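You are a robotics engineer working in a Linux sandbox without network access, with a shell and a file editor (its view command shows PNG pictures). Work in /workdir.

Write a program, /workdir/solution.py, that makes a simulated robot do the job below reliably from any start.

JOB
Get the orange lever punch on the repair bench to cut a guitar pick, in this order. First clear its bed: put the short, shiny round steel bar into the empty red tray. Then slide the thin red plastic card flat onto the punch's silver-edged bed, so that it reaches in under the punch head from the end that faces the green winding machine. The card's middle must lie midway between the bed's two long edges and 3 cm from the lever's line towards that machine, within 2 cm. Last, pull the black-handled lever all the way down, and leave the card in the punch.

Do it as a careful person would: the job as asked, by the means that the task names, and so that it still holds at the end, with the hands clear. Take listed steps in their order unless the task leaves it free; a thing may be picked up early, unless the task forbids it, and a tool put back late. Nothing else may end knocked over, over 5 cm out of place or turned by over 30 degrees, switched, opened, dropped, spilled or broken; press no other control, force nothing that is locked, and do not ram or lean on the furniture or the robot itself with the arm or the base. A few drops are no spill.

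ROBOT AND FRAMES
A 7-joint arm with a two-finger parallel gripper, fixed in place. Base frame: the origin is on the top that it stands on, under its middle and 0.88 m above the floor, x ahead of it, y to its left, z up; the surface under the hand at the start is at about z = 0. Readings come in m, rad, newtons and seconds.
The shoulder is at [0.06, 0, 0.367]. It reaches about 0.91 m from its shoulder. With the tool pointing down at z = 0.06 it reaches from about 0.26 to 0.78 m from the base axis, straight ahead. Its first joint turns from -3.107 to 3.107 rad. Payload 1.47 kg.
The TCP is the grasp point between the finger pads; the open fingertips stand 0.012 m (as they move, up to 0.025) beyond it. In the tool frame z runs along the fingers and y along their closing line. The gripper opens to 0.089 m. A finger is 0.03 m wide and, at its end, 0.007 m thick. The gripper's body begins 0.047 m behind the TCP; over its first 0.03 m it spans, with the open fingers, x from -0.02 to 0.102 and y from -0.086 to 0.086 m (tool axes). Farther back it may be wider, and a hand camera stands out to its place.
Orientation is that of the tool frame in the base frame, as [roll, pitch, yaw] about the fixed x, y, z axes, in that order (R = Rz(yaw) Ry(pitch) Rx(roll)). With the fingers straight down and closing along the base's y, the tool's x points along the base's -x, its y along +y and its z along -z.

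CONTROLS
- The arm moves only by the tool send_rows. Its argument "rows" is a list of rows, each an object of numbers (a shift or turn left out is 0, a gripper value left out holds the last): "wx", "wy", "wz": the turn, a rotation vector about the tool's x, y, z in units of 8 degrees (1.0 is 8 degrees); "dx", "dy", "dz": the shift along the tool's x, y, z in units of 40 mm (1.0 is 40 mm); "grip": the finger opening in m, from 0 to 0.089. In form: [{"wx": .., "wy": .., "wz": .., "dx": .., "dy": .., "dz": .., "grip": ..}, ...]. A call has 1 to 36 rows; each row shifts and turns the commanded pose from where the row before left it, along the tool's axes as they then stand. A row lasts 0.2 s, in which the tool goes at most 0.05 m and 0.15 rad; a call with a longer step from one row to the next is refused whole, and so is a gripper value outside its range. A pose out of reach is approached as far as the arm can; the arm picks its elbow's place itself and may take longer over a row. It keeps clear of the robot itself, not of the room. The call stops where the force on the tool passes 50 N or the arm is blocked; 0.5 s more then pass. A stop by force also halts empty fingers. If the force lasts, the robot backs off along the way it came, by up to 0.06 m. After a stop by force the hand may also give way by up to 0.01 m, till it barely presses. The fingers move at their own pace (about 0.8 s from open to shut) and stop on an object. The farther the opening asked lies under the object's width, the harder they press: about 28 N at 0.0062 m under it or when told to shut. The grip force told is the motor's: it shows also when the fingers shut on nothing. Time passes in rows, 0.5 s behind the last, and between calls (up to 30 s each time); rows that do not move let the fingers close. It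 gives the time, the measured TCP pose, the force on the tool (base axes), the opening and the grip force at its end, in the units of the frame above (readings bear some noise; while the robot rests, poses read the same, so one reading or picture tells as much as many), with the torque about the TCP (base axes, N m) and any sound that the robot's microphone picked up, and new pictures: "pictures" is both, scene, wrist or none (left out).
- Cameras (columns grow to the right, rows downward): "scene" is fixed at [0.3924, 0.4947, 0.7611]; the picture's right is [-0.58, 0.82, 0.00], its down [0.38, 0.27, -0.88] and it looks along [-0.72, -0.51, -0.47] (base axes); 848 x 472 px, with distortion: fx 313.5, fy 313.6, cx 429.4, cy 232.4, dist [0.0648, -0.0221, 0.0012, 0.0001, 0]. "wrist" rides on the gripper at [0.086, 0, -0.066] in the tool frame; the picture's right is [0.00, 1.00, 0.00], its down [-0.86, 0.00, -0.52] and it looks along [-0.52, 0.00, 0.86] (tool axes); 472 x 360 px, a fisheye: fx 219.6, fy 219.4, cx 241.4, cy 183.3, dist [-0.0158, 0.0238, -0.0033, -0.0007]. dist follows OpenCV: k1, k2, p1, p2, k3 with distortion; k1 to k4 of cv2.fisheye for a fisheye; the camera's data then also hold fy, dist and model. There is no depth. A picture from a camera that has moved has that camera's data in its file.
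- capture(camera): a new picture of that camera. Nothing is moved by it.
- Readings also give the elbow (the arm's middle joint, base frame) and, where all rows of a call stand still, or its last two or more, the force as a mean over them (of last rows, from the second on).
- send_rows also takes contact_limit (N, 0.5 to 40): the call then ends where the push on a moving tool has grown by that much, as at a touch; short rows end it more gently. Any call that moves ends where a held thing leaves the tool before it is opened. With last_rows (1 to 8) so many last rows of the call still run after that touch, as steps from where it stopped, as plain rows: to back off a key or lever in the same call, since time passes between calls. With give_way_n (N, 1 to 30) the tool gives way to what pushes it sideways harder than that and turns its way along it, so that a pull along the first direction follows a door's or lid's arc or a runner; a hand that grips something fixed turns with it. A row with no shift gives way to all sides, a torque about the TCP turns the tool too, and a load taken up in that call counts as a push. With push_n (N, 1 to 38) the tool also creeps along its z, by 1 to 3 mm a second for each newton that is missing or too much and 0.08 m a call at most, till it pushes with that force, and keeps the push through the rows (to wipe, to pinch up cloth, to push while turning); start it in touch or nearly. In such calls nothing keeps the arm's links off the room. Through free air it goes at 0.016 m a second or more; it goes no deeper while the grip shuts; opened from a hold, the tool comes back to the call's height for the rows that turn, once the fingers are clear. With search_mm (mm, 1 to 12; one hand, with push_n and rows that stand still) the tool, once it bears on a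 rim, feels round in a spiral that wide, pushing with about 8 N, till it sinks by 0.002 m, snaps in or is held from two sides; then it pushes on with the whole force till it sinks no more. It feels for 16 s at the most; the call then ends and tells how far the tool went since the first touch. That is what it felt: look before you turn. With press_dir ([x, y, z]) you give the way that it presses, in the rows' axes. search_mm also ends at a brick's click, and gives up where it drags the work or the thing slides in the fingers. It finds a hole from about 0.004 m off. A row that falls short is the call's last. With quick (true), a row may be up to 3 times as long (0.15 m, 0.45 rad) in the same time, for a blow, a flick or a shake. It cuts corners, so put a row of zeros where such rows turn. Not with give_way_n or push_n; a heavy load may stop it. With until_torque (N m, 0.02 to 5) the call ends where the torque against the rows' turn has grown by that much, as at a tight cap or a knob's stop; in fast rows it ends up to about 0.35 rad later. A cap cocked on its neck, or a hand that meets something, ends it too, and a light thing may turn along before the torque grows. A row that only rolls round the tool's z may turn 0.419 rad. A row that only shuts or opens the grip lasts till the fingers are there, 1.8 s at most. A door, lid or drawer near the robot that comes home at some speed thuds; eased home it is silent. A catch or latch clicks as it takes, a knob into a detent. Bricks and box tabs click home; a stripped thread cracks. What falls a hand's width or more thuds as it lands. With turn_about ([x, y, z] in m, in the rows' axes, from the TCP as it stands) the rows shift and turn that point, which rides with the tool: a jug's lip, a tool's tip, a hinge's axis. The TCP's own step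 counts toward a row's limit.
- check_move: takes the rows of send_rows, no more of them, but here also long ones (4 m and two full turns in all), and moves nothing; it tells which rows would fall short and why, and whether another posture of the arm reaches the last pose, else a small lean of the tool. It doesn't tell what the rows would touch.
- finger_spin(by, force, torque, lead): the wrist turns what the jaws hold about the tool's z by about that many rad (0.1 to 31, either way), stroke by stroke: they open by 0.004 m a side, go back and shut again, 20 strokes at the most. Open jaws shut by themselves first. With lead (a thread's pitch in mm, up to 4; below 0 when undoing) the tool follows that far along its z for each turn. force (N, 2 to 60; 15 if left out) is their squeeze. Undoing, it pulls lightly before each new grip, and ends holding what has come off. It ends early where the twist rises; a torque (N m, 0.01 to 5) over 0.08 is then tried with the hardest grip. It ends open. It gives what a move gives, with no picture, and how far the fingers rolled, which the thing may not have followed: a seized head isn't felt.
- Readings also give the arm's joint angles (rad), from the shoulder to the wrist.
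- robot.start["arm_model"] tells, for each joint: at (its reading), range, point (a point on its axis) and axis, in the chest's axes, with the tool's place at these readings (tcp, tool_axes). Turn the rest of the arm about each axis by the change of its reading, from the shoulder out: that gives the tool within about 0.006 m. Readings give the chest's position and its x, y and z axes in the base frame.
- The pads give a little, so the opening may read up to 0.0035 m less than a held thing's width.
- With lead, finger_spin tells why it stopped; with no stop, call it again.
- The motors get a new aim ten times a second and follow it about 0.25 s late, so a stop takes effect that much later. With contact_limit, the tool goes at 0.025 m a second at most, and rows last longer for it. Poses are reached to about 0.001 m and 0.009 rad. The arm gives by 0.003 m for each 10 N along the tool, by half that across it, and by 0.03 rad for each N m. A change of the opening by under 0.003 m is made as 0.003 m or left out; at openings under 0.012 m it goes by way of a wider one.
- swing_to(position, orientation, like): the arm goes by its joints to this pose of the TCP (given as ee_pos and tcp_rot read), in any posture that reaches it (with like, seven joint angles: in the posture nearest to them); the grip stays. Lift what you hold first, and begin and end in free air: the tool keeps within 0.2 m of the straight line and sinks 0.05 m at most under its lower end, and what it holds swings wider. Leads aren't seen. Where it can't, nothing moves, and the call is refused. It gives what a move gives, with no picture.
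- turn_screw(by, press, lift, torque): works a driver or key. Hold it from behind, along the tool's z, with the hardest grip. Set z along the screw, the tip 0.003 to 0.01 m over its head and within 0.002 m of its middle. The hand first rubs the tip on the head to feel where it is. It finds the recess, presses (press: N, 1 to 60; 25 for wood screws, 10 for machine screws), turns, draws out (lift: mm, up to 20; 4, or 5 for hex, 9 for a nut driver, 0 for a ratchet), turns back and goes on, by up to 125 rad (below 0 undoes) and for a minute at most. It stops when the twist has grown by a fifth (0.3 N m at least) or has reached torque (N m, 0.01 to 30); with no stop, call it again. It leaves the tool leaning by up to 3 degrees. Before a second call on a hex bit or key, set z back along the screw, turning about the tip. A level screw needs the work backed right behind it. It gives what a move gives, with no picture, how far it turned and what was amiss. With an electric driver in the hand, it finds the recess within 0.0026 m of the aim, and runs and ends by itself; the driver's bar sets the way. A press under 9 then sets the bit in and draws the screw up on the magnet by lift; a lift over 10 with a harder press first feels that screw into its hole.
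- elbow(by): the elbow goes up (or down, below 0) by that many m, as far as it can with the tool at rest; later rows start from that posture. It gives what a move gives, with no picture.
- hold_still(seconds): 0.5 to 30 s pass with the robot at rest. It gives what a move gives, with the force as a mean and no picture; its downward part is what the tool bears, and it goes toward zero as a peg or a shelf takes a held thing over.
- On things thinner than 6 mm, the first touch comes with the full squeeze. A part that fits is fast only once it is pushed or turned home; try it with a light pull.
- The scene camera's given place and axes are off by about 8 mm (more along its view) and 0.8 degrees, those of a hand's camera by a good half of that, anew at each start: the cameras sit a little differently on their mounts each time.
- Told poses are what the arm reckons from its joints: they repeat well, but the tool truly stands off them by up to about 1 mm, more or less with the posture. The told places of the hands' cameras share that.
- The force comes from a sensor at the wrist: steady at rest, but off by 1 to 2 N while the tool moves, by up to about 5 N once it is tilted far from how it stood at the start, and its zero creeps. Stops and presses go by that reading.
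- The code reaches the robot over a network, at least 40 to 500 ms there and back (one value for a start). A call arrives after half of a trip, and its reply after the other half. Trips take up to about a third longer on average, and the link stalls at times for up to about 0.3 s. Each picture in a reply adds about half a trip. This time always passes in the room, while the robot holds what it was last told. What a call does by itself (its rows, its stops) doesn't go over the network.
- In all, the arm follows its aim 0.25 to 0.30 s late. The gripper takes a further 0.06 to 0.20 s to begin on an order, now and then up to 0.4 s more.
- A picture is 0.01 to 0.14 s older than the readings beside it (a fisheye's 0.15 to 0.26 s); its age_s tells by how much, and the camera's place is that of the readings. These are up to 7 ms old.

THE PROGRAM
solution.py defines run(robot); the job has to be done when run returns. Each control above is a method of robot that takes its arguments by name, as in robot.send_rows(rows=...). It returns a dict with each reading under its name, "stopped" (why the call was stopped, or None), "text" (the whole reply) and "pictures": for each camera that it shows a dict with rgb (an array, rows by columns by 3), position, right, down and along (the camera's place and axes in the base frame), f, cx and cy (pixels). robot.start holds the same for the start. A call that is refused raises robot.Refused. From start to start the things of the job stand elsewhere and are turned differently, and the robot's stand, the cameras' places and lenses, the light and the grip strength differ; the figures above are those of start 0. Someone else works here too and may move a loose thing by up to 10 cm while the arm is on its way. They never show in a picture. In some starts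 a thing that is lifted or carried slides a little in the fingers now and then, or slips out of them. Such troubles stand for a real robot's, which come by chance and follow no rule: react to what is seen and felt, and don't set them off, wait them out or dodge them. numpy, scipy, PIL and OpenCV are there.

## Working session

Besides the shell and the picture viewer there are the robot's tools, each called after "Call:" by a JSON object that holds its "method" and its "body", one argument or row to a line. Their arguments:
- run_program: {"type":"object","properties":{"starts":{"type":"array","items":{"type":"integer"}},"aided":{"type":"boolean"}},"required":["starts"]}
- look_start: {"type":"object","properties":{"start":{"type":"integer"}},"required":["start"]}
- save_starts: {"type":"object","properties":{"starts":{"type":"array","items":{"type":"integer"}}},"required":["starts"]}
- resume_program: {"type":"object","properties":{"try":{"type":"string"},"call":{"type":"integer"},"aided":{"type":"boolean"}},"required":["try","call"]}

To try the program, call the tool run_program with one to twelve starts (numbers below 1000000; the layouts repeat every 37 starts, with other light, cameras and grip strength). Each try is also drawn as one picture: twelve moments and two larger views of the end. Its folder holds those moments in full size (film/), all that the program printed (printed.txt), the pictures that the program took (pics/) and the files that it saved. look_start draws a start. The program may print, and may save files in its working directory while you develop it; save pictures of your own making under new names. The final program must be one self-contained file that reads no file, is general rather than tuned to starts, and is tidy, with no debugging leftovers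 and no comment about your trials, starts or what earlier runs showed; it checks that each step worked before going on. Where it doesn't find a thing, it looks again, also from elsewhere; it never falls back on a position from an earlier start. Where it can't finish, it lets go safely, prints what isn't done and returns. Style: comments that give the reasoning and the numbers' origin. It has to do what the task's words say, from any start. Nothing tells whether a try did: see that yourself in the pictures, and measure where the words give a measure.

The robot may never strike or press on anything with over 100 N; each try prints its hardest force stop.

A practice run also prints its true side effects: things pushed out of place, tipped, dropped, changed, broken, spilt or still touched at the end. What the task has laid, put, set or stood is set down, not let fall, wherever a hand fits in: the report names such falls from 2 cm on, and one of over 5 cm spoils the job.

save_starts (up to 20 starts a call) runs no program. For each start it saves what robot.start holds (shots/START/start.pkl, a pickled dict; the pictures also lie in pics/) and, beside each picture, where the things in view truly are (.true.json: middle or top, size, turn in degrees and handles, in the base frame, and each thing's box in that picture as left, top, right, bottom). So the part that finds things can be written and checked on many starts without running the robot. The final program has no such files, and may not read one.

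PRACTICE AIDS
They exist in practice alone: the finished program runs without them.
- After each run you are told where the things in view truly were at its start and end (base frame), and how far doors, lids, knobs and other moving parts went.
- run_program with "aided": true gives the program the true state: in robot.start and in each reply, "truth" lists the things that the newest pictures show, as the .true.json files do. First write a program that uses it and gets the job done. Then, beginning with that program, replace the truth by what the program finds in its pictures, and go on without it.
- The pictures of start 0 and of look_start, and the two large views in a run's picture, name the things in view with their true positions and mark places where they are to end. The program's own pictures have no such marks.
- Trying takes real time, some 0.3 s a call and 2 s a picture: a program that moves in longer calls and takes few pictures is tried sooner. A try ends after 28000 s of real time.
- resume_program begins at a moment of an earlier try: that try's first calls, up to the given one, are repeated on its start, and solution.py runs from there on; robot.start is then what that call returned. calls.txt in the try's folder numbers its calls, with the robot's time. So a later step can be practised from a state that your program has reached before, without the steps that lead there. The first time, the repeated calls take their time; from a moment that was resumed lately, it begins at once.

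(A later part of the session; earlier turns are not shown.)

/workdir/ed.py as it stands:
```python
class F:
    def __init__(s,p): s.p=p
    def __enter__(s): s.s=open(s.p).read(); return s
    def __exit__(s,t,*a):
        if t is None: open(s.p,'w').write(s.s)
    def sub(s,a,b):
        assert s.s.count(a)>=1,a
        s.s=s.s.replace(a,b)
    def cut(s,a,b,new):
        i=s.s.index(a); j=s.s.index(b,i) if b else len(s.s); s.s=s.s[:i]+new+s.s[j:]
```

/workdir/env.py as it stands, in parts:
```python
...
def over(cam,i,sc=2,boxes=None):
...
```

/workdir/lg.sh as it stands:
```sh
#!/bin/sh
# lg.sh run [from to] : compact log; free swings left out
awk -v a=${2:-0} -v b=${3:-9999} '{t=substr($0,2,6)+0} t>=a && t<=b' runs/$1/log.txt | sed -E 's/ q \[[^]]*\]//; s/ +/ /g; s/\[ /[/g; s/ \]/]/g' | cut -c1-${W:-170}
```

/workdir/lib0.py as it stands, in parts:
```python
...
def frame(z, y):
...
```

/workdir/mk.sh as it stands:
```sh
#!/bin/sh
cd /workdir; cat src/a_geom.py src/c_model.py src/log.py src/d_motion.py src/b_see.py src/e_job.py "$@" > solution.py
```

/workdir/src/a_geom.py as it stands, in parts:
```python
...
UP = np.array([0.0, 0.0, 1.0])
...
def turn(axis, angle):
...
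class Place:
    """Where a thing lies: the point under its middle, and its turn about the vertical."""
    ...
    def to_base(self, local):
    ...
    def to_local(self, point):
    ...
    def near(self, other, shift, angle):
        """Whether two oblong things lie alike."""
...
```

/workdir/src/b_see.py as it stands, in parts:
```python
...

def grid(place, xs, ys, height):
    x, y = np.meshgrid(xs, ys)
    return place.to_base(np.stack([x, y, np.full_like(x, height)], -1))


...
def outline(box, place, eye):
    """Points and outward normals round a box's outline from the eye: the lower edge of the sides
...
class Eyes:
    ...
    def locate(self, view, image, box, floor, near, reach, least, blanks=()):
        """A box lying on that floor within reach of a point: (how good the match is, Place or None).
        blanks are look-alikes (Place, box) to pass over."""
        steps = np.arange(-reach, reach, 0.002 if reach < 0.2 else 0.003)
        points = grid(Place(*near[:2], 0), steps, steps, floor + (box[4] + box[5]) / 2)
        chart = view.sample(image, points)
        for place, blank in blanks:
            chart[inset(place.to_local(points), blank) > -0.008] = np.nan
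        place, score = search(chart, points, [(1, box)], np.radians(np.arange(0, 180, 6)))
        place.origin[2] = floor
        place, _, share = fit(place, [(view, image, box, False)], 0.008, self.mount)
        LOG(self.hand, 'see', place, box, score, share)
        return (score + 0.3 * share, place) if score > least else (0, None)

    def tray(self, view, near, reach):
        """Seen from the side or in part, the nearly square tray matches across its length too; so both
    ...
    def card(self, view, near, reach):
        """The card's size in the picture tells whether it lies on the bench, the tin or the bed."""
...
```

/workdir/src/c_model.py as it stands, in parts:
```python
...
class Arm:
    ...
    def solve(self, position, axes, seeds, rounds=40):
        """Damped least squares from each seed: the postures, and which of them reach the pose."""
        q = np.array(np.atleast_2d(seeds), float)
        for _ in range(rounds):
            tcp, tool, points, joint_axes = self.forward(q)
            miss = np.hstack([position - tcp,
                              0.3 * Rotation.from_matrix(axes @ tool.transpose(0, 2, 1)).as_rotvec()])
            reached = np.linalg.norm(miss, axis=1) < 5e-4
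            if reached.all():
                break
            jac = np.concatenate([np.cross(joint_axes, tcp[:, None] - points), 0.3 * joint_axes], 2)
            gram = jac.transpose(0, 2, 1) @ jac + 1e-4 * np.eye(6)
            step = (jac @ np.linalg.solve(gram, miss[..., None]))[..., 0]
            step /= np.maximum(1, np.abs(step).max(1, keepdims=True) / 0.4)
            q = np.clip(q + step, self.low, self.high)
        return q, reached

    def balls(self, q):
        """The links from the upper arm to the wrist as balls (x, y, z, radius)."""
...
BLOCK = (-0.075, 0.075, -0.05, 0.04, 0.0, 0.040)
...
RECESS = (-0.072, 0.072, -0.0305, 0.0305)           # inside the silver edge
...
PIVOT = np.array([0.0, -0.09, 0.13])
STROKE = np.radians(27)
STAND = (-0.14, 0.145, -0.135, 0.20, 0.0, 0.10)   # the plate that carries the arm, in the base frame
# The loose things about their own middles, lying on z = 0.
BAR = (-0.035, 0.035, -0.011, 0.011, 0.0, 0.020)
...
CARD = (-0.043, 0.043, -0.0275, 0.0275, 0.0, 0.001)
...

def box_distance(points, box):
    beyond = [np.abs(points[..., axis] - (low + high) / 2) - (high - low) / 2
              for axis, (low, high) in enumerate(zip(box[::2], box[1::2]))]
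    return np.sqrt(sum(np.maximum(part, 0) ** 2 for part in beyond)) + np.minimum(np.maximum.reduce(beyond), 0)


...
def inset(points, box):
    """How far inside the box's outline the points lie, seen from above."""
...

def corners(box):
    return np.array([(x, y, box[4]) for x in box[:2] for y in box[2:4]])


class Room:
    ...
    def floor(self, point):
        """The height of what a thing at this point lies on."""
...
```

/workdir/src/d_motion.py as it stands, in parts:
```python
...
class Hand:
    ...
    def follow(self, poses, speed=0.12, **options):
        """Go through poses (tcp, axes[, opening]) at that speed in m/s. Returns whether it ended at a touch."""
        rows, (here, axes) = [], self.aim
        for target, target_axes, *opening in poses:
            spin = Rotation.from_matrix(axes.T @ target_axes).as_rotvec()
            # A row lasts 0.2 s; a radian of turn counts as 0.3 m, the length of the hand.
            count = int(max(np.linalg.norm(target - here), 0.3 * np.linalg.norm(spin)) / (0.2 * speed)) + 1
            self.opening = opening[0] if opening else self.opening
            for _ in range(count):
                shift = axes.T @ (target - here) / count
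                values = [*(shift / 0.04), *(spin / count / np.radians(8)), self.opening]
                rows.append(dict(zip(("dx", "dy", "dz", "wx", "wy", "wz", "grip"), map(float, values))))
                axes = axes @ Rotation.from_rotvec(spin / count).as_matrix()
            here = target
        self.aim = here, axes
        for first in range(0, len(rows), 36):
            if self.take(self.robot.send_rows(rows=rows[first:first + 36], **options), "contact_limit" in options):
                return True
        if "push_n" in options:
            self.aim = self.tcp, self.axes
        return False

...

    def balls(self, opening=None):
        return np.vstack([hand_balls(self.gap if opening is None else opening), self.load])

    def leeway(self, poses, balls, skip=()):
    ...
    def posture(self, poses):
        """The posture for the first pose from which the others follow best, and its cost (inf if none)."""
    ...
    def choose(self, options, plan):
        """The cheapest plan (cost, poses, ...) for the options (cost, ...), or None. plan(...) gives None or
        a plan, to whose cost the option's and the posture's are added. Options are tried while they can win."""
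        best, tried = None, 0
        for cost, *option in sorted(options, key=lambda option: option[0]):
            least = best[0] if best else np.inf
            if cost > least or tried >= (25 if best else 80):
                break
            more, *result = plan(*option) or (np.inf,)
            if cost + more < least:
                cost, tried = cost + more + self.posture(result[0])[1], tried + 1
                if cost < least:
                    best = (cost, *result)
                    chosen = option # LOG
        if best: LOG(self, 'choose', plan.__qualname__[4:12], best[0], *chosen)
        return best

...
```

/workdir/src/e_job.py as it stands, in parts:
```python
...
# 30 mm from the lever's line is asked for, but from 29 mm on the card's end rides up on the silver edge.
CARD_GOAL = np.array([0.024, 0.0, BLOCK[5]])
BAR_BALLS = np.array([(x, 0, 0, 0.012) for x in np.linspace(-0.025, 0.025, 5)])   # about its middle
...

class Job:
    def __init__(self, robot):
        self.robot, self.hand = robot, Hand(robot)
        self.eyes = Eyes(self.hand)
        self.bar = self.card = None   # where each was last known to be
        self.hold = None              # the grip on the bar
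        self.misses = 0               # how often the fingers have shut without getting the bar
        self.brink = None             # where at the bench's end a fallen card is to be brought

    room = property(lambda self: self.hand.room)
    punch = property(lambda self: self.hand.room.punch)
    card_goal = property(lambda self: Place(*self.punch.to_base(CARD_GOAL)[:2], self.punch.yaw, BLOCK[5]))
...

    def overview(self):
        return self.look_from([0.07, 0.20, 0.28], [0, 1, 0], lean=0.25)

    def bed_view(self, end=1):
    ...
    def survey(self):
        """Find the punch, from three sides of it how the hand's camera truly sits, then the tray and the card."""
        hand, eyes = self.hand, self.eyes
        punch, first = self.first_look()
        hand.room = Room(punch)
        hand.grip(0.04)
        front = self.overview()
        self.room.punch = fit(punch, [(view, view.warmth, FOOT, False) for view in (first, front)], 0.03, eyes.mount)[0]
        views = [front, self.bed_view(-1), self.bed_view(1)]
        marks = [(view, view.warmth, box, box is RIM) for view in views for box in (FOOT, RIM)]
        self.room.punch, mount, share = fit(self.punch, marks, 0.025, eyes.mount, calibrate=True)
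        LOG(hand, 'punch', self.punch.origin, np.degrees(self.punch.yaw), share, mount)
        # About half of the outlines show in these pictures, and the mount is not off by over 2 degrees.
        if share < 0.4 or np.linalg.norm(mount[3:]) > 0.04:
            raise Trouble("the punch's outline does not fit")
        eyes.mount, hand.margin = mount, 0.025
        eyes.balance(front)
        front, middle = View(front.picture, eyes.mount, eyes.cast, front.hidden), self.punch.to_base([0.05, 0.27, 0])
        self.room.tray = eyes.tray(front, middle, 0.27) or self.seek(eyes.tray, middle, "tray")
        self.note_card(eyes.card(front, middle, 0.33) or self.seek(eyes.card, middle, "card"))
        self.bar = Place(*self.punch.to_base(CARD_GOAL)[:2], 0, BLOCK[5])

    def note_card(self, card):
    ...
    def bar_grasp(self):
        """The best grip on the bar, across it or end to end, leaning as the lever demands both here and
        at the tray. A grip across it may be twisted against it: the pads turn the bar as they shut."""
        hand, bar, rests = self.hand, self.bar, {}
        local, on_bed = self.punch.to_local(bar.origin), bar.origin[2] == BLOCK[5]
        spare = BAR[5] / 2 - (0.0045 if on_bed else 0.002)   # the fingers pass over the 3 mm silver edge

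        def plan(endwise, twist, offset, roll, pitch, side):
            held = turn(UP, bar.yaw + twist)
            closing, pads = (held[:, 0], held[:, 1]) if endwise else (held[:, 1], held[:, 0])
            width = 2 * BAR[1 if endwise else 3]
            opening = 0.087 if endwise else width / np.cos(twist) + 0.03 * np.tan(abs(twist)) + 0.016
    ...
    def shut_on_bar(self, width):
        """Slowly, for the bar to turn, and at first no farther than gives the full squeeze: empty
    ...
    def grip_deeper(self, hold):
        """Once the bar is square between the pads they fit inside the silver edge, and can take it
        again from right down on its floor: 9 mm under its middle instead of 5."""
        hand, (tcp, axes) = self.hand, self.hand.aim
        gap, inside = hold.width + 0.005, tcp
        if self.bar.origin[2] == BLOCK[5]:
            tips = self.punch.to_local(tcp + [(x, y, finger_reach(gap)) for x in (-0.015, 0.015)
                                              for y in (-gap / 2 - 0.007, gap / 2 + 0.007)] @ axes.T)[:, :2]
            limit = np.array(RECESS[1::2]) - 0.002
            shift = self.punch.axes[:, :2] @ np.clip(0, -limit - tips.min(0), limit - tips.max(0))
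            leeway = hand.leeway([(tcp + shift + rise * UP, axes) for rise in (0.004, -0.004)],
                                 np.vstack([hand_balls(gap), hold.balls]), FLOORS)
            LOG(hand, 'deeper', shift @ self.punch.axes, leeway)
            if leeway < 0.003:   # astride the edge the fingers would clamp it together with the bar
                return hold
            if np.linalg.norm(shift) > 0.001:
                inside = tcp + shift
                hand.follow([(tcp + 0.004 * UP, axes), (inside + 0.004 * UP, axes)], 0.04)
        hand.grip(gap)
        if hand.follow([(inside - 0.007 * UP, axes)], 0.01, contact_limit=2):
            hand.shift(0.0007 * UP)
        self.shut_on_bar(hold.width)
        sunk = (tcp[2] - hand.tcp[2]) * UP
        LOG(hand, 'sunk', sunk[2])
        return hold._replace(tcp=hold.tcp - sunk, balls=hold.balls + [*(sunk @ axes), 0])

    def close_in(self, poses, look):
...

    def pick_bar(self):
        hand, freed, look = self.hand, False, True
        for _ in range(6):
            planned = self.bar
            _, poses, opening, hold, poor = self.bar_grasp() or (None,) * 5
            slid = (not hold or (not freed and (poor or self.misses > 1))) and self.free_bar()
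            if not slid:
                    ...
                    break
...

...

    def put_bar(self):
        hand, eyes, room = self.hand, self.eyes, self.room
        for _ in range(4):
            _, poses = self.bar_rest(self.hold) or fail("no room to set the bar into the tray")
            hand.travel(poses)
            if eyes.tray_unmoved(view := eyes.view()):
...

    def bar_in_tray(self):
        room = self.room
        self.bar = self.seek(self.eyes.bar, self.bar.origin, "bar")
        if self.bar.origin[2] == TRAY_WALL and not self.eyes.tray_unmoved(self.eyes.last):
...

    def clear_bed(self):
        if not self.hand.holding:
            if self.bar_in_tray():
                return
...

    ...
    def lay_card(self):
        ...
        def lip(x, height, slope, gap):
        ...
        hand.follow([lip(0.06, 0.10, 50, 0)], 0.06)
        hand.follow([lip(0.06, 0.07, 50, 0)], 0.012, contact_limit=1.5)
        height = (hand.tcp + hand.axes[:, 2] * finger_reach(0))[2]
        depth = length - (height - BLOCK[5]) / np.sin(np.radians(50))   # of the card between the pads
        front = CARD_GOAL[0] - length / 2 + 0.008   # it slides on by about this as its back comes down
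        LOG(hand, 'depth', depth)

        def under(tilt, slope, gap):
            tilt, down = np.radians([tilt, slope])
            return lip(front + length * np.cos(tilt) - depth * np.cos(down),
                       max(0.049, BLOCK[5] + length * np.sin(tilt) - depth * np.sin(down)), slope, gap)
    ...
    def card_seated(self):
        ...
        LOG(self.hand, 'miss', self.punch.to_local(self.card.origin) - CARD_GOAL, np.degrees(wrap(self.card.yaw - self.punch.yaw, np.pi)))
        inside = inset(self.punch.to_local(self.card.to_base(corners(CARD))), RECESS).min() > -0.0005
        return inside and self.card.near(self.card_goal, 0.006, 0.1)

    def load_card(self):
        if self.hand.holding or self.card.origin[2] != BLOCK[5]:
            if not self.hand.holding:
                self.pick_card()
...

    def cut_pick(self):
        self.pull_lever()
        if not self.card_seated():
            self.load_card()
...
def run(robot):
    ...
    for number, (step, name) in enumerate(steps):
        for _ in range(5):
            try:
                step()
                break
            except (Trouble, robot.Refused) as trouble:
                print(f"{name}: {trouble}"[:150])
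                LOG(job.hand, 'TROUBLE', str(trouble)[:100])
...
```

```bash
cd /workdir && cat > /tmp/p3.py <<'EOF'
import sys; sys.path.insert(0,'/workdir')
from ed import F
with F('src/e_job.py') as f:
    f.sub("CARD_GOAL = np.array([0.024,","CARD_GOAL = np.array([0.023,")
    f.sub("length / 2 + 0.008   # it slides","length / 2 + 0.005   # it slides")
    f.sub('''        inside = inset(self.punch.to_local(self.card.to_base(corners(CARD))), RECESS).min() > -0.0005
        return inside and self.card.near(self.card_goal, 0.006, 0.1)
''','''        inside = inset(self.punch.to_local(self.card.to_base(corners(CARD))), RECESS).min() > -0.0005
        return inside and -0.007 < (self.punch.to_local(self.card.origin) - CARD_GOAL)[0] < 0.004
''')
EOF
./py /tmp/p3.py && ./mk.sh; W=150 ./lg.sh 029_start345 52 90
```

```text
[52.9] move [0.0235 -0.0002 0.1997] z[0. 0. -1.] err [-0.5 -0.2 -0.3] F [0. -0.3 0.1] gap 0.08 
[52.9] see 0.034 at [-0.0149 0.0077 0.004] yaw -88.2 score 0.66 share 0.60
[52.9] see 0.034 at [0. 0.0017 0.04] yaw -89.7 score 0.78 share 0.83
[52.9] free [0.05 0.002 0.04]
[52.9] free [-0.05 0.0015 0.04]
[52.9] choose slide.<l 2.6744 -0.0117 4.7124 25.0 3.1416
[64.1] move [0.0235 -0.0002 0.1996] z[0. 0. -1.] err [-0.5 -0.2 -0.4] F [-0.1 -0.1 -0.1] gap 0.0 
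[64.1] route 0.0 26.0
[65.5] move [-0.0389 0.0139 0.1899] z[0.03 0.01 -1.] err [-0.2 0.7 0.] F [0.1 -0.6 0.] gap 0.0 
[67.3] move [-0.0673 0.0616 0.1239] z[0.43 0.33 -0.84] err [-0.5 0.1 0.2] F [-0.4 -0.2 0.1] gap 0.0 
[69.1] move [-0.0738 0.0272 0.1055] z[0.83 0.14 -0.55] err [-0.2 -0.5 -0.2] F [-0.7 -0. -0.7] gap 0.0 
[70.5] move [-0.0421 -0.0105 0.0969] z[0.91 0. -0.42] err [0. -0.3 -0.4] F [-0.3 -0.3 -0.8] gap 0.0 
[72.0] move [-0.0149 -0.0094 0.0841] z[0.91 0. -0.42] err [0. 0.6 -0.5] F [-0.1 -0.1 -0.4] gap 0.0 
[73.7] move [-0.0151 -0.01 0.0819] z[0.91 0. -0.42] err [-0.2 0. 13.3] F [-0.3 0.2 0.3] gap 0.0 STOP stopped in row 3: the force on the tool changed b
[77.6] move [-0.0654 -0.0101 0.0635] z[0.91 0.01 -0.42] err [-0.5 0.1 -18.4] F [0. -0.1 -0.6] gap 0.0 
[78.7] move [-0.065 -0.0097 0.0754] z[0.91 0. -0.42] err [0.4 0.4 -0.1] F [-0.1 -0.3 -0.6] gap 0.0 
[78.7] choose look_at. 1.3065 0.0 0.0 0.16
[78.7] route 0.0 67.0
[80.8] move [-0.0656 0.0653 0.1023] z[0.68 0.24 -0.69] err [0.3 -0.1 0.4] F [-0.2 -0.5 -0.3] gap 0.0 
[82.5] move [-0.0644 0.0643 0.1373] z[0.32 0.3 -0.9] err [0. -0.3 0.2] F [0.1 -0.5 -0.1] gap 0.0 
[84.1] move [-0.0396 0.0173 0.2054] z[-0.01 -0. -1.] err [0.7 -0.5 0.8] F [-0.2 -0.6 0.] gap 0.0 
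[85.5] move [0.0003 0.0013 0.1997] z[0. 0. -1.] err [0.3 -0.4 -0.3] F [-0.2 -0.1 -0.2] gap 0.0 
[87.4] move [-1.000e-04 1.400e-03 1.997e-01] z[0. 0. -1.] err [-0.1 -0.3 -0.3] F [-0.2 -0. 0.] gap 0.08 
[87.4] see 0.034 at [-0.0176 -0.007 0.004] yaw 90.0 score 0.69 share 0.83
[87.4] see 0.034 at [-0.0039 -0.0008 0.04] yaw -88.8 score 0.73 share 0.54
[87.4] free [-0.054 0.0031 0.04]
[87.4] choose slide.<l 2.5988 -0.0117 4.7124 25.0 3.1416
```

```bash
cd /workdir && W=170 ./lg.sh 028_start321 25 100 | grep -v "route\|bar_rest" | head -60; W=170 ./lg.sh 028_start322 25 200 | grep -v "route\|bar_rest" | grep "see 0.034\|STOP\|TROUBLE\|choose bar_g\|sunk\|deeper" 
```

```text
[26.4] move [0.0248 -0.0005 0.2] z[-0. -0. -1.] err [0.8 -0.5 0.] F [-0.1 0.1 0.2] gap 0.0796 
[26.4] see 0.034 at [0.0386 -0.0283 0.004] yaw 69.9 score 0.75 share 0.62
[26.4] see 0.034 at [0.0501 -0.0225 0.04] yaw 66.6 score 0.80 share 0.90
[26.4] choose bar_gras 1.8776 0.0 -0.7854 -0.02 0.0 0.384 -1.0
[50.6] move [0.0238 0.0002 0.1999] z[-0. -0. -1.] err [-0.2 0.2 -0.1] F [0. 0.3 0.3] gap 0.0767 
[51.8] move [0.05 -0.0157 0.1722] z[-0.07 0.01 -1.] err [0.8 -0.4 -0.2] F [0.4 0.4 -0.1] gap 0.0767 
[52.8] move [0.0688 -0.0179 0.1436] z[-0.14 -0.01 -0.99] err [0.8 -0.4 -0.] F [0.5 0.3 0.2] gap 0.0767 
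[54.0] move [0.0644 -0.0323 0.1292] z[-0.35 -0.14 -0.93] err [-0.7 -0.4 0.3] F [0.3 0.1 0.3] gap 0.0767 
[54.0] see 0.034 at [0.0156 -0.0197 0.004] yaw 83.1 score 0.51 share 0.29
[54.0] see 0.034 at [0.0488 -0.0216 0.04] yaw 67.6 score 0.73 share 0.69
[57.8] move [0.0437 -0.0399 0.0729] z[-0.35 -0.14 -0.93] err [-0.4 0.2 -0.4] F [0.2 0.1 0.3] gap 0.0767 
[57.8] see 0.034 at [-0.0259 -0.0835 0.004] yaw 19.2 score 0.55 share 0.42
[57.8] see 0.034 at [0.051 -0.022 0.04] yaw 74.0 score 0.63 share 0.50
[62.2] move [0.0445 -0.0401 0.0737] z[-0.35 -0.13 -0.93] err [0.4 -0. 0.4] F [0.2 0.4 0.2] gap 0.022 
[63.5] move [0.0445 -0.0401 0.0737] z[-0.35 -0.13 -0.93] err [0.4 -0. 0.4] F [0.2 0.2 0.6] gap 0.022 
[64.4] move [0.0445 -0.0401 0.0737] z[-0.35 -0.13 -0.93] err [0.4 -0. 0.4] F [0.3 -0. 0.6] gap 0.022 
[64.4] deeper [-0. 0.0392 0.] 0.0114
[66.3] move [0.0446 -0.0009 0.0774] z[-0.35 -0.14 -0.93] err [0.4 0. 0.1] F [0. 0.3 -0.5] gap 0.022 
[67.5] move [0.0447 -0.0009 0.0773] z[-0.35 -0.13 -0.93] err [0.5 0. 0.] F [0.3 0.1 0.2] gap 0.0274 
[69.5] move [0.0448 -0.0008 0.0686] z[-0.35 -0.13 -0.93] err [0.6 0.1 2.3] F [0.5 0.4 0.8] gap 0.0274 STOP stopped in row 6: the force on the tool changed by as much as w
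[70.4] move [0.0446 -0.0008 0.0697] z[-0.35 -0.13 -0.93] err [-0.2 0. 0.4] F [0.3 0.1 0.5] gap 0.0274 
[71.4] move [0.0446 -0.0008 0.0696] z[-0.35 -0.14 -0.93] err [-0.2 0. 0.3] F [0.4 0.1 0.3] gap 0.0274 
[73.2] move [0.0446 -0.0008 0.0696] z[-0.35 -0.13 -0.93] err [-0.2 0. 0.3] F [0.4 0.3 0.6] gap 0.022 
[74.1] move [0.0446 -0.0008 0.0696] z[-0.35 -0.13 -0.93] err [-0.2 0. 0.3] F [0.3 0.3 0.5] gap 0.022 
[74.1] sunk 0.0037
[76.6] move [0.048 -0.0153 0.0787] z[-0.35 -0.13 -0.93] err [-6. 24.8 -24.6] F [0.3 1.1 -0.5] gap 0.022 STOP stopped in row 9: the force on the tool changed by as much as
[78.4] move [0.0469 -0.0071 0.0775] z[-0.35 -0.15 -0.93] err [2.2 -6.3 8.2] F [0. 0.5 0.5] gap 0.022 STOP stopped in row 4: the force on the tool changed by as much as wa
[79.9] move [0.0469 -0.0071 0.0774] z[-0.35 -0.15 -0.93] err [0. 0. -0.1] F [0.2 0.3 0.5] gap 0.0778 
[79.9] TROUBLE the bar caught on something as it was lifted
[81.4] move [0.0616 -0.001 0.1148] z[-0.35 -0.15 -0.93] err [0.8 0. 0.2] F [0.3 0.2 0.3] gap 0.0778 
[81.4] choose look_at. 0.5731 0.0 0.0 0.16
[82.6] move [0.0565 0.0307 0.1342] z[-0.3 -0.03 -0.95] err [-0.1 0.7 -0.1] F [0.3 -0.1 0.4] gap 0.0778 
[83.9] move [0.0503 -0.0222 0.1995] z[-0. 0. -1.] err [0.2 0.3 -0.5] F [0.1 0.5 0.2] gap 0.0778 
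[85.3] move [0.0501 -0.0229 0.1999] z[0. 0. -1.] err [-0. -0.4 -0.1] F [0.2 0.1 0.3] gap 0.0803 
[85.3] see 0.034 at [0.0608 0.0057 0.004] yaw 19.7 score 0.75 share 0.60
[85.3] see 0.034 at [0.0678 -0.0004 0.04] yaw 23.3 score 0.81 share 0.85
[85.3] choose bar_gras 0.1107 0.0 0.0 0.0 0.0 0.0 -1.0
[88.7] move [0.0501 -0.0229 0.1999] z[0. 0. -1.] err [-0. -0.4 -0.1] F [0.2 0.2 0.3] gap 0.0385 
[90.1] move [0.0681 -0.0005 0.1295] z[-0.01 -0. -1.] err [0.2 -0.1 0.] F [0.2 0.2 0.2] gap 0.0385 
[90.1] see 0.034 at [0.0556 -0.0068 0.004] yaw 26.2 score 0.63 share 0.56
[90.1] see 0.034 at [0.0681 -0.0019 0.04] yaw 21.6 score 0.75 share 0.75
[93.7] move [0.0681 -0.0006 0.0697] z[-0. -0. -1.] err [0.2 -0.2 0.2] F [0.2 0.2 0.1] gap 0.0385 
[93.7] see 0.034 at [0.0443 -0.0104 0.004] yaw 26.8 score 0.48 share 0.60
[93.7] see 0.034 at [0.0673 -0.0042 0.04] yaw 28.4 score 0.55 share 0.58
[95.8] move [0.0681 -0.0004 0.0697] z[-0. -0. -1.] err [0.2 0. 0.2] F [0.3 0.2 0.1] gap 0.023 
[97.5] move [0.0681 -0.0004 0.0697] z[-0. -0. -1.] err [0.2 0. 0.2] F [0.2 0.2 0.4] gap 0.022 
[98.4] move [0.0681 -0.0004 0.0697] z[-0. -0. -1.] err [0.2 0. 0.2] F [0.3 0.3 0.5] gap 0.022 
[98.4] deeper [-0.0197 -0. 0.] 0.0017
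[25.4] see 0.034 at [0.0342 -0.0082 0.004] yaw -89.9 score 0.73 share 0.90
[25.4] see 0.034 at [0.0461 -0.001 0.04] yaw 89.0 score 0.87 share 0.67
[25.4] choose bar_gras 1.1274 1.0 0.0 0.0 0.0 0.2094 -1.0
[59.6] see 0.034 at [0.0053 -0.0096 0.004] yaw 78.4 score 0.54 share 0.44
[59.6] see 0.034 at [0.0413 0.0002 0.04] yaw -87.1 score 0.84 share 0.73
[63.0] see 0.034 at [-0.0188 -0.048 0.004] yaw -0.7 score 0.50 share 0.38
[63.0] see 0.034 at [0.041 -0.0019 0.04] yaw -88.8 score 0.61 share 0.79
[75.9] move [0.0597 -0.001 0.0961] z[-0.21 0. -0.98] err [7.2 -24.7 -0.8] F [0.1 -0.4 -0.2] gap 0.0 STOP the held thing left the tool; the commanded pose is now the measu
[75.9] TROUBLE the held thing left the tool; the commanded pose is now the measured one
[81.0] see 0.034 at [0.0398 -0.0249 0.004] yaw 85.0 score 0.59 share 0.60
[81.0] see 0.034 at [0.0578 -0.0129 0.04] yaw 87.2 score 0.74 share 0.65
[81.0] choose bar_gras 1.018 1.0 0.0 0.0 0.0 0.0 -1.0
[112.7] see 0.034 at [0.0382 -0.0237 0.004] yaw 88.2 score 0.50 share 0.42
[112.7] see 0.034 at [0.0537 -0.0126 0.04] yaw 85.1 score 0.67 share 0.77
[116.4] see 0.034 at [0.0154 -0.0296 0.004] yaw 83.7 score 0.52 share 0.83
[116.4] see 0.034 at [0.0583 -0.0135 0.04] yaw -86.6 score 0.48 share 0.44
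[123.2] move [0.0598 -0.0128 0.093] z[-0. -0. -1.] err [-0.2 0.1 0.] F [0. -0.4 -0.2] gap 0.052 STOP stopped in row 8: the held thing left the tool; the commanded pose is
[123.2] TROUBLE stopped in row 8: the held thing left the tool; the commanded pose is now the measured one
[128.1] see 0.034 at [0.0167 -0.0263 0.004] yaw -65.1 score 0.68 share 0.44
[128.1] see 0.034 at [0.0357 -0.0178 0.04] yaw -66.8 score 0.84 share 0.94
[128.1] choose bar_gras 2.8416 1.0 0.0 -0.008 0.0 0.5585 1.0
[144.3] see 0.034 at [0.0382 -0.0207 0.004] yaw -64.5 score 0.74 share 0.88
[144.3] see 0.034 at [0.0369 -0.0146 0.04] yaw -62.2 score 0.75 share 0.63
[148.1] see 0.034 at [0.0513 -0.0157 0.004] yaw -64.7 score 0.55 share 0.75
[148.1] see 0.034 at [0.0391 -0.0138 0.04] yaw -60.3 score 0.51 share 0.60
[169.7] move [0.0373 0.228 0.0321] z[-0.4 -0.35 -0.85] err [1.3 0.8 4.] F [-0.1 -0.2 -1.3] gap 0.07 STOP stopped in row 11: the force on the tool changed by as much as wa
[178.9] see 0.034 at [0.031 0.2212 0.004] yaw -48.9 score 0.75 share 0.60
[178.9] see 0.034 at [0.0571 0.216 0.04] yaw -48.2 score 0.53 share 0.40
[194.0] move [-0.1393 0.2449 0.0524] z[0.01 0.74 -0.67] err [-0.3 -0.1 8.5] F [-0.1 -0.6 0.7] gap 0.022 STOP stopped in row 5: the force on the tool changed by as much as
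```

```bash
cd /workdir && cat > final.py <<'EOF'
"""Builds solution.py without the logging."""
import re, ast
src = "".join(open(f"src/{n}.py").read() for n in ("a_geom", "c_model", "d_motion", "b_see", "e_job"))
out = "".join(l for l in src.splitlines(True) if "LOG" not in l)
ast.parse(out)
open("solution.py", "w").write(out)
for n, l in enumerate(out.splitlines(), 1):
    if len(l) > 120: print(n, len(l), l.strip())
print(len(out.splitlines()), "lines")
EOF
./py final.py; python3 -m pyflakes solution.py 2>&1 | head; python3 -m pycodestyle --max-line-length=120 solution.py 2>&1 | head -5; ./mk.sh
```

```text
359 127 strain = 60 * np.maximum(0, 0.05 - gap) + 8 * np.maximum(0, 0.45 - room) + 0.4 * q[:, 2] ** 2 + 0.15 * q[:, 4] ** 2
729 121 """A picture from above a point, past whatever stands near it, or None; anew, from another side than the last."""
773 121 hand.follow([(hand.tcp + 0.03 * UP, hand.axes), (high, hand.axes), (high, turn(UP, angle) @ start_axes)])
845 124 for offset, yaw, slope, roll in product(np.arange(-2, 3) * box[1] / 3, np.radians(np.arange(0, 360, 30)),
899 124 options = [(0.3 * endwise + (0.5 + self.misses) * abs(twist) + (80 if endwise else 20) * abs(offset) + 2 * abs(roll)
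1232 121 """Bear down on the handle with the shut fingertips across it: its spring is too strong for a grip's friction."""
1329 lines
python3.13: No module named pyflakes
python3.13: No module named pycodestyle
```

```bash
cd /workdir && cat > /tmp/p4.py <<'EOF'
import sys; sys.path.insert(0,'/workdir')
from ed import F
with F('src/a_geom.py') as f:
    f.s = '''"""Cut a guitar pick with the lever punch: the bar into the tray, the card onto the bed, the lever down.

The punch is found in the first pictures and then measured with the hand's camera. The room is
modelled as boxes round it, and every grip and every long move is chosen against that model.
Each loose thing is looked at just before it is touched and again after it has been let go,
because it may have been moved or have slipped. Units are m, rad and N unless said otherwise.
"""
''' + f.s
with F('src/c_model.py') as f:
    f.sub('''def box_distance(points, box):
''','''def box_distance(points, box):
    """Negative inside the box."""
''')
    f.sub('''def corners(box):
''','''def corners(box):
    """The four lower corners."""
''')
    f.sub('''            miss = np.hstack([position - tcp,
''','''            miss = np.hstack([position - tcp,   # a radian counts as 0.3 m, the length of the hand
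''')
    f.sub('''STROKE = np.radians(27)
''','''STROKE = np.radians(27)   # from the raised lever to its stop
''')
    f.sub('''# The loose things about their own middles, lying on z = 0.''','''# The loose things about their own middles, lying on z = 0; their sizes too are from pictures.''')
with F('src/d_motion.py') as f:
    f.sub('''            strain = 60 * np.maximum(0, 0.05 - gap) + 8 * np.maximum(0, 0.45 - room) + 0.4 * q[:, 2] ** 2 + 0.15 * q[:, 4] ** 2
''','''            # Links near to things, joints near their ends and a twisted arm all count against a posture.
            strain = (60 * np.maximum(0, 0.05 - gap) + 8 * np.maximum(0, 0.45 - room)
                      + 0.4 * q[:, 2] ** 2 + 0.15 * q[:, 4] ** 2)
''')
    f.sub('''        a plan, to whose cost the option's and the posture's are added. Options are tried while they can win."""''',
          '''        a plan, to whose cost the option's and the posture's are added. Options are tried while they can win.
        Costs are on one scale throughout: 1 is about as bad as 12 mm less room than is wanted."""''')
    f.sub('''    def balls(self, opening=None):
''','''    def balls(self, opening=None):
        """The hand and what it holds, in the tool frame."""
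''')
    f.sub('''        for first in range(0, len(rows), 36):
''','''        for first in range(0, len(rows), 36):   # the most that a call takes
''')
    f.sub('''        if "push_n" in options:
''','''        if "push_n" in options:   # the tool has crept off the commanded pose
''')
with F('src/b_see.py') as f:
    f.sub('''def grid(place, xs, ys, height):
''','''def grid(place, xs, ys, height):
    """Points of a level plane; sampling a View at them gives a map of that plane."""
''')
    f.sub('''        blanks are look-alikes (Place, box) to pass over."""''','''        blanks are look-alikes (Place, box) to pass over; a perfect match scores 1, and least is needed."""''')
with F('src/e_job.py') as f:
    f.sub('''class Job:
''','''class Job:
    """The steps of the job. Each raises Trouble where it fails, and can then be begun again."""

''')
    f.sub('''    def overview(self):
''','''    def overview(self):
        """From over the handle the punch and the bench in front of it are all in the picture."""
''')
    f.sub('''"""A picture from above a point, past whatever stands near it, or None; anew, from another side than the last."""''',
          '''"""A picture from above a point, past whatever stands near it, or None; anew, from another side."""''')
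    f.sub('''                hand.follow([(hand.tcp + 0.03 * UP, hand.axes), (high, hand.axes), (high, turn(UP, angle) @ start_axes)])
''','''                hand.follow([(hand.tcp + 0.03 * UP, hand.axes), (high, hand.axes),
                             (high, turn(UP, angle) @ start_axes)])
''')
    f.sub('''        self.bar = Place(*self.punch.to_base(CARD_GOAL)[:2], 0, BLOCK[5])
''','''        self.bar = self.card_goal   # it lies somewhere on the bed, and is looked for there first
''')
    f.sub('''                   for offset, yaw, slope, roll in product(np.arange(-2, 3) * box[1] / 3, np.radians(np.arange(0, 360, 30)),
                                                           (25, 35, 45, 52, 60, 75), np.radians([0, 90, 180, 270]))]
''','''                   for offset, yaw, slope, roll
                   in product(np.arange(-2, 3) * box[1] / 3, np.radians(np.arange(0, 360, 30)),
                              (25, 35, 45, 52, 60, 75), np.radians([0, 90, 180, 270]))]
''')
    f.sub('''        options = [(0.3 * endwise + (0.5 + self.misses) * abs(twist) + (80 if endwise else 20) * abs(offset) + 2 * abs(roll)
                    + 0.4 * abs(pitch), endwise, twist, offset, roll, pitch, side)
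''','''        # An upright grip square across the middle holds best; after a miss, twisted ones are trusted less.
        options = [(0.3 * endwise + (0.5 + self.misses) * abs(twist) + (80 if endwise else 20) * abs(offset)
                    + 2 * abs(roll) + 0.4 * abs(pitch), endwise, twist, offset, roll, pitch, side)
''')
    f.sub('''        at the tray. A grip across it may be twisted against it: the pads turn the bar as they shut."""''',
          '''        at the tray. A grip across it may be twisted against it: the pads turn the bar as they shut.
        Returns cost, poses (before, at, and lifting), opening, Hold and whether the grip is poor; or None."""''')
    f.sub('''    def pick_bar(self):
''','''    def pick_bar(self):
        """Grip and lift the bar, after sliding it out of a place that allows only a poor grip or none."""
''')
    f.sub('''        self.shut_on_bar(hold.width)
        self.hold = self.grip_deeper(hold) if hold.width < BAR[1] else hold   # from end to end it spans the bed
''','''        self.shut_on_bar(hold.width)
        self.hold = hold
        if hold.width < BAR[1]:   # from end to end it spans the bed
            self.hold = self.grip_deeper(hold)
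''')
    f.sub('''    def put_bar(self):
        hand, eyes, room = self.hand, self.eyes, self.room
''','''    def put_bar(self):
        """Carry the bar over the tray, see that the tray is still there, and let go once the bar touches its floor."""
        hand, eyes, room = self.hand, self.eyes, self.room
        hand.load = self.hold.balls
''')
    f.sub('''    def bar_in_tray(self):
''','''    def bar_in_tray(self):
        """Look where the bar is, and whether all of it lies within the tray's outline."""
''')
    f.sub('''        if not self.hand.holding:
            if self.bar_in_tray():''','''        if not (self.hand.holding and self.hold):
            if self.bar_in_tray():''')
    f.sub('''    def load_card(self):
''','''    def load_card(self):
        """Bring the card onto the bed unless it is there, then slide it till it is seen to lie right."""
''')
    f.sub('''"""Bear down on the handle with the shut fingertips across it: its spring is too strong for a grip's friction."""''',
          '''"""Bear down on the handle with the shut fingertips across it: it takes more than a grip's friction gives."""''')
    f.sub('''        hand.follow([lip(0.06, 0.07, 50, 0)], 0.012, contact_limit=1.5)
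''','''        # The height at which the card's edge meets the bed tells how far it stands out of the fingers.
        hand.follow([lip(0.06, 0.07, 50, 0)], 0.012, contact_limit=1.5)
''')
    f.sub('''        def under(tilt, slope, gap):
''','''        def under(tilt, slope, gap):
            """The lower finger under the card's back end; at 49 mm it just clears the silver edge."""
''')
    f.sub('''    def cut_pick(self):
''','''    def cut_pick(self):
        """The cut counts only if the card lay in its place, so it is looked at once more afterwards."""
''')
    f.sub('''            except (Trouble, robot.Refused) as trouble:
''','''            except (Trouble, robot.Refused, ValueError) as trouble:   # the last from a fit to a useless picture
''')
    f.sub('''        for _ in range(5):
            try:''','''        for _ in range(6):
            try:''')
EOF
./py /tmp/p4.py && ./py final.py && ./mk.sh && (./py fake.py 0 5 > /tmp/a.txt & ./py fake.py 12 27 > /tmp/b.txt; wait; cat /tmp/a.txt /tmp/b.txt)
```

```text
1360 lines
0  high 0.12 1.3 0 -0.52 0.01 0 0.56 -1 | 0.66 1.6 0 0 0 0 | [ 0.    -0.015  0.   ] 0.009  41s
(0.9)(0.6)(0.7)5  high 0.19 1.4 0 0 0 0 0.56 -1 | 0.85 2.4 -0.2 0 0 0 | [0. 0. 0.] 0.007  53s
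12  high 0.12 1.1 1 0 0 0 -0.21 1 | 1.1 0.26 -0.2 0 0 0 | None  39s
27 put6 high 0.13 1.4 1 0 0 0 -0.21 1 | 2.1 3.1 0 0 -0.018 1 | None  57s
```

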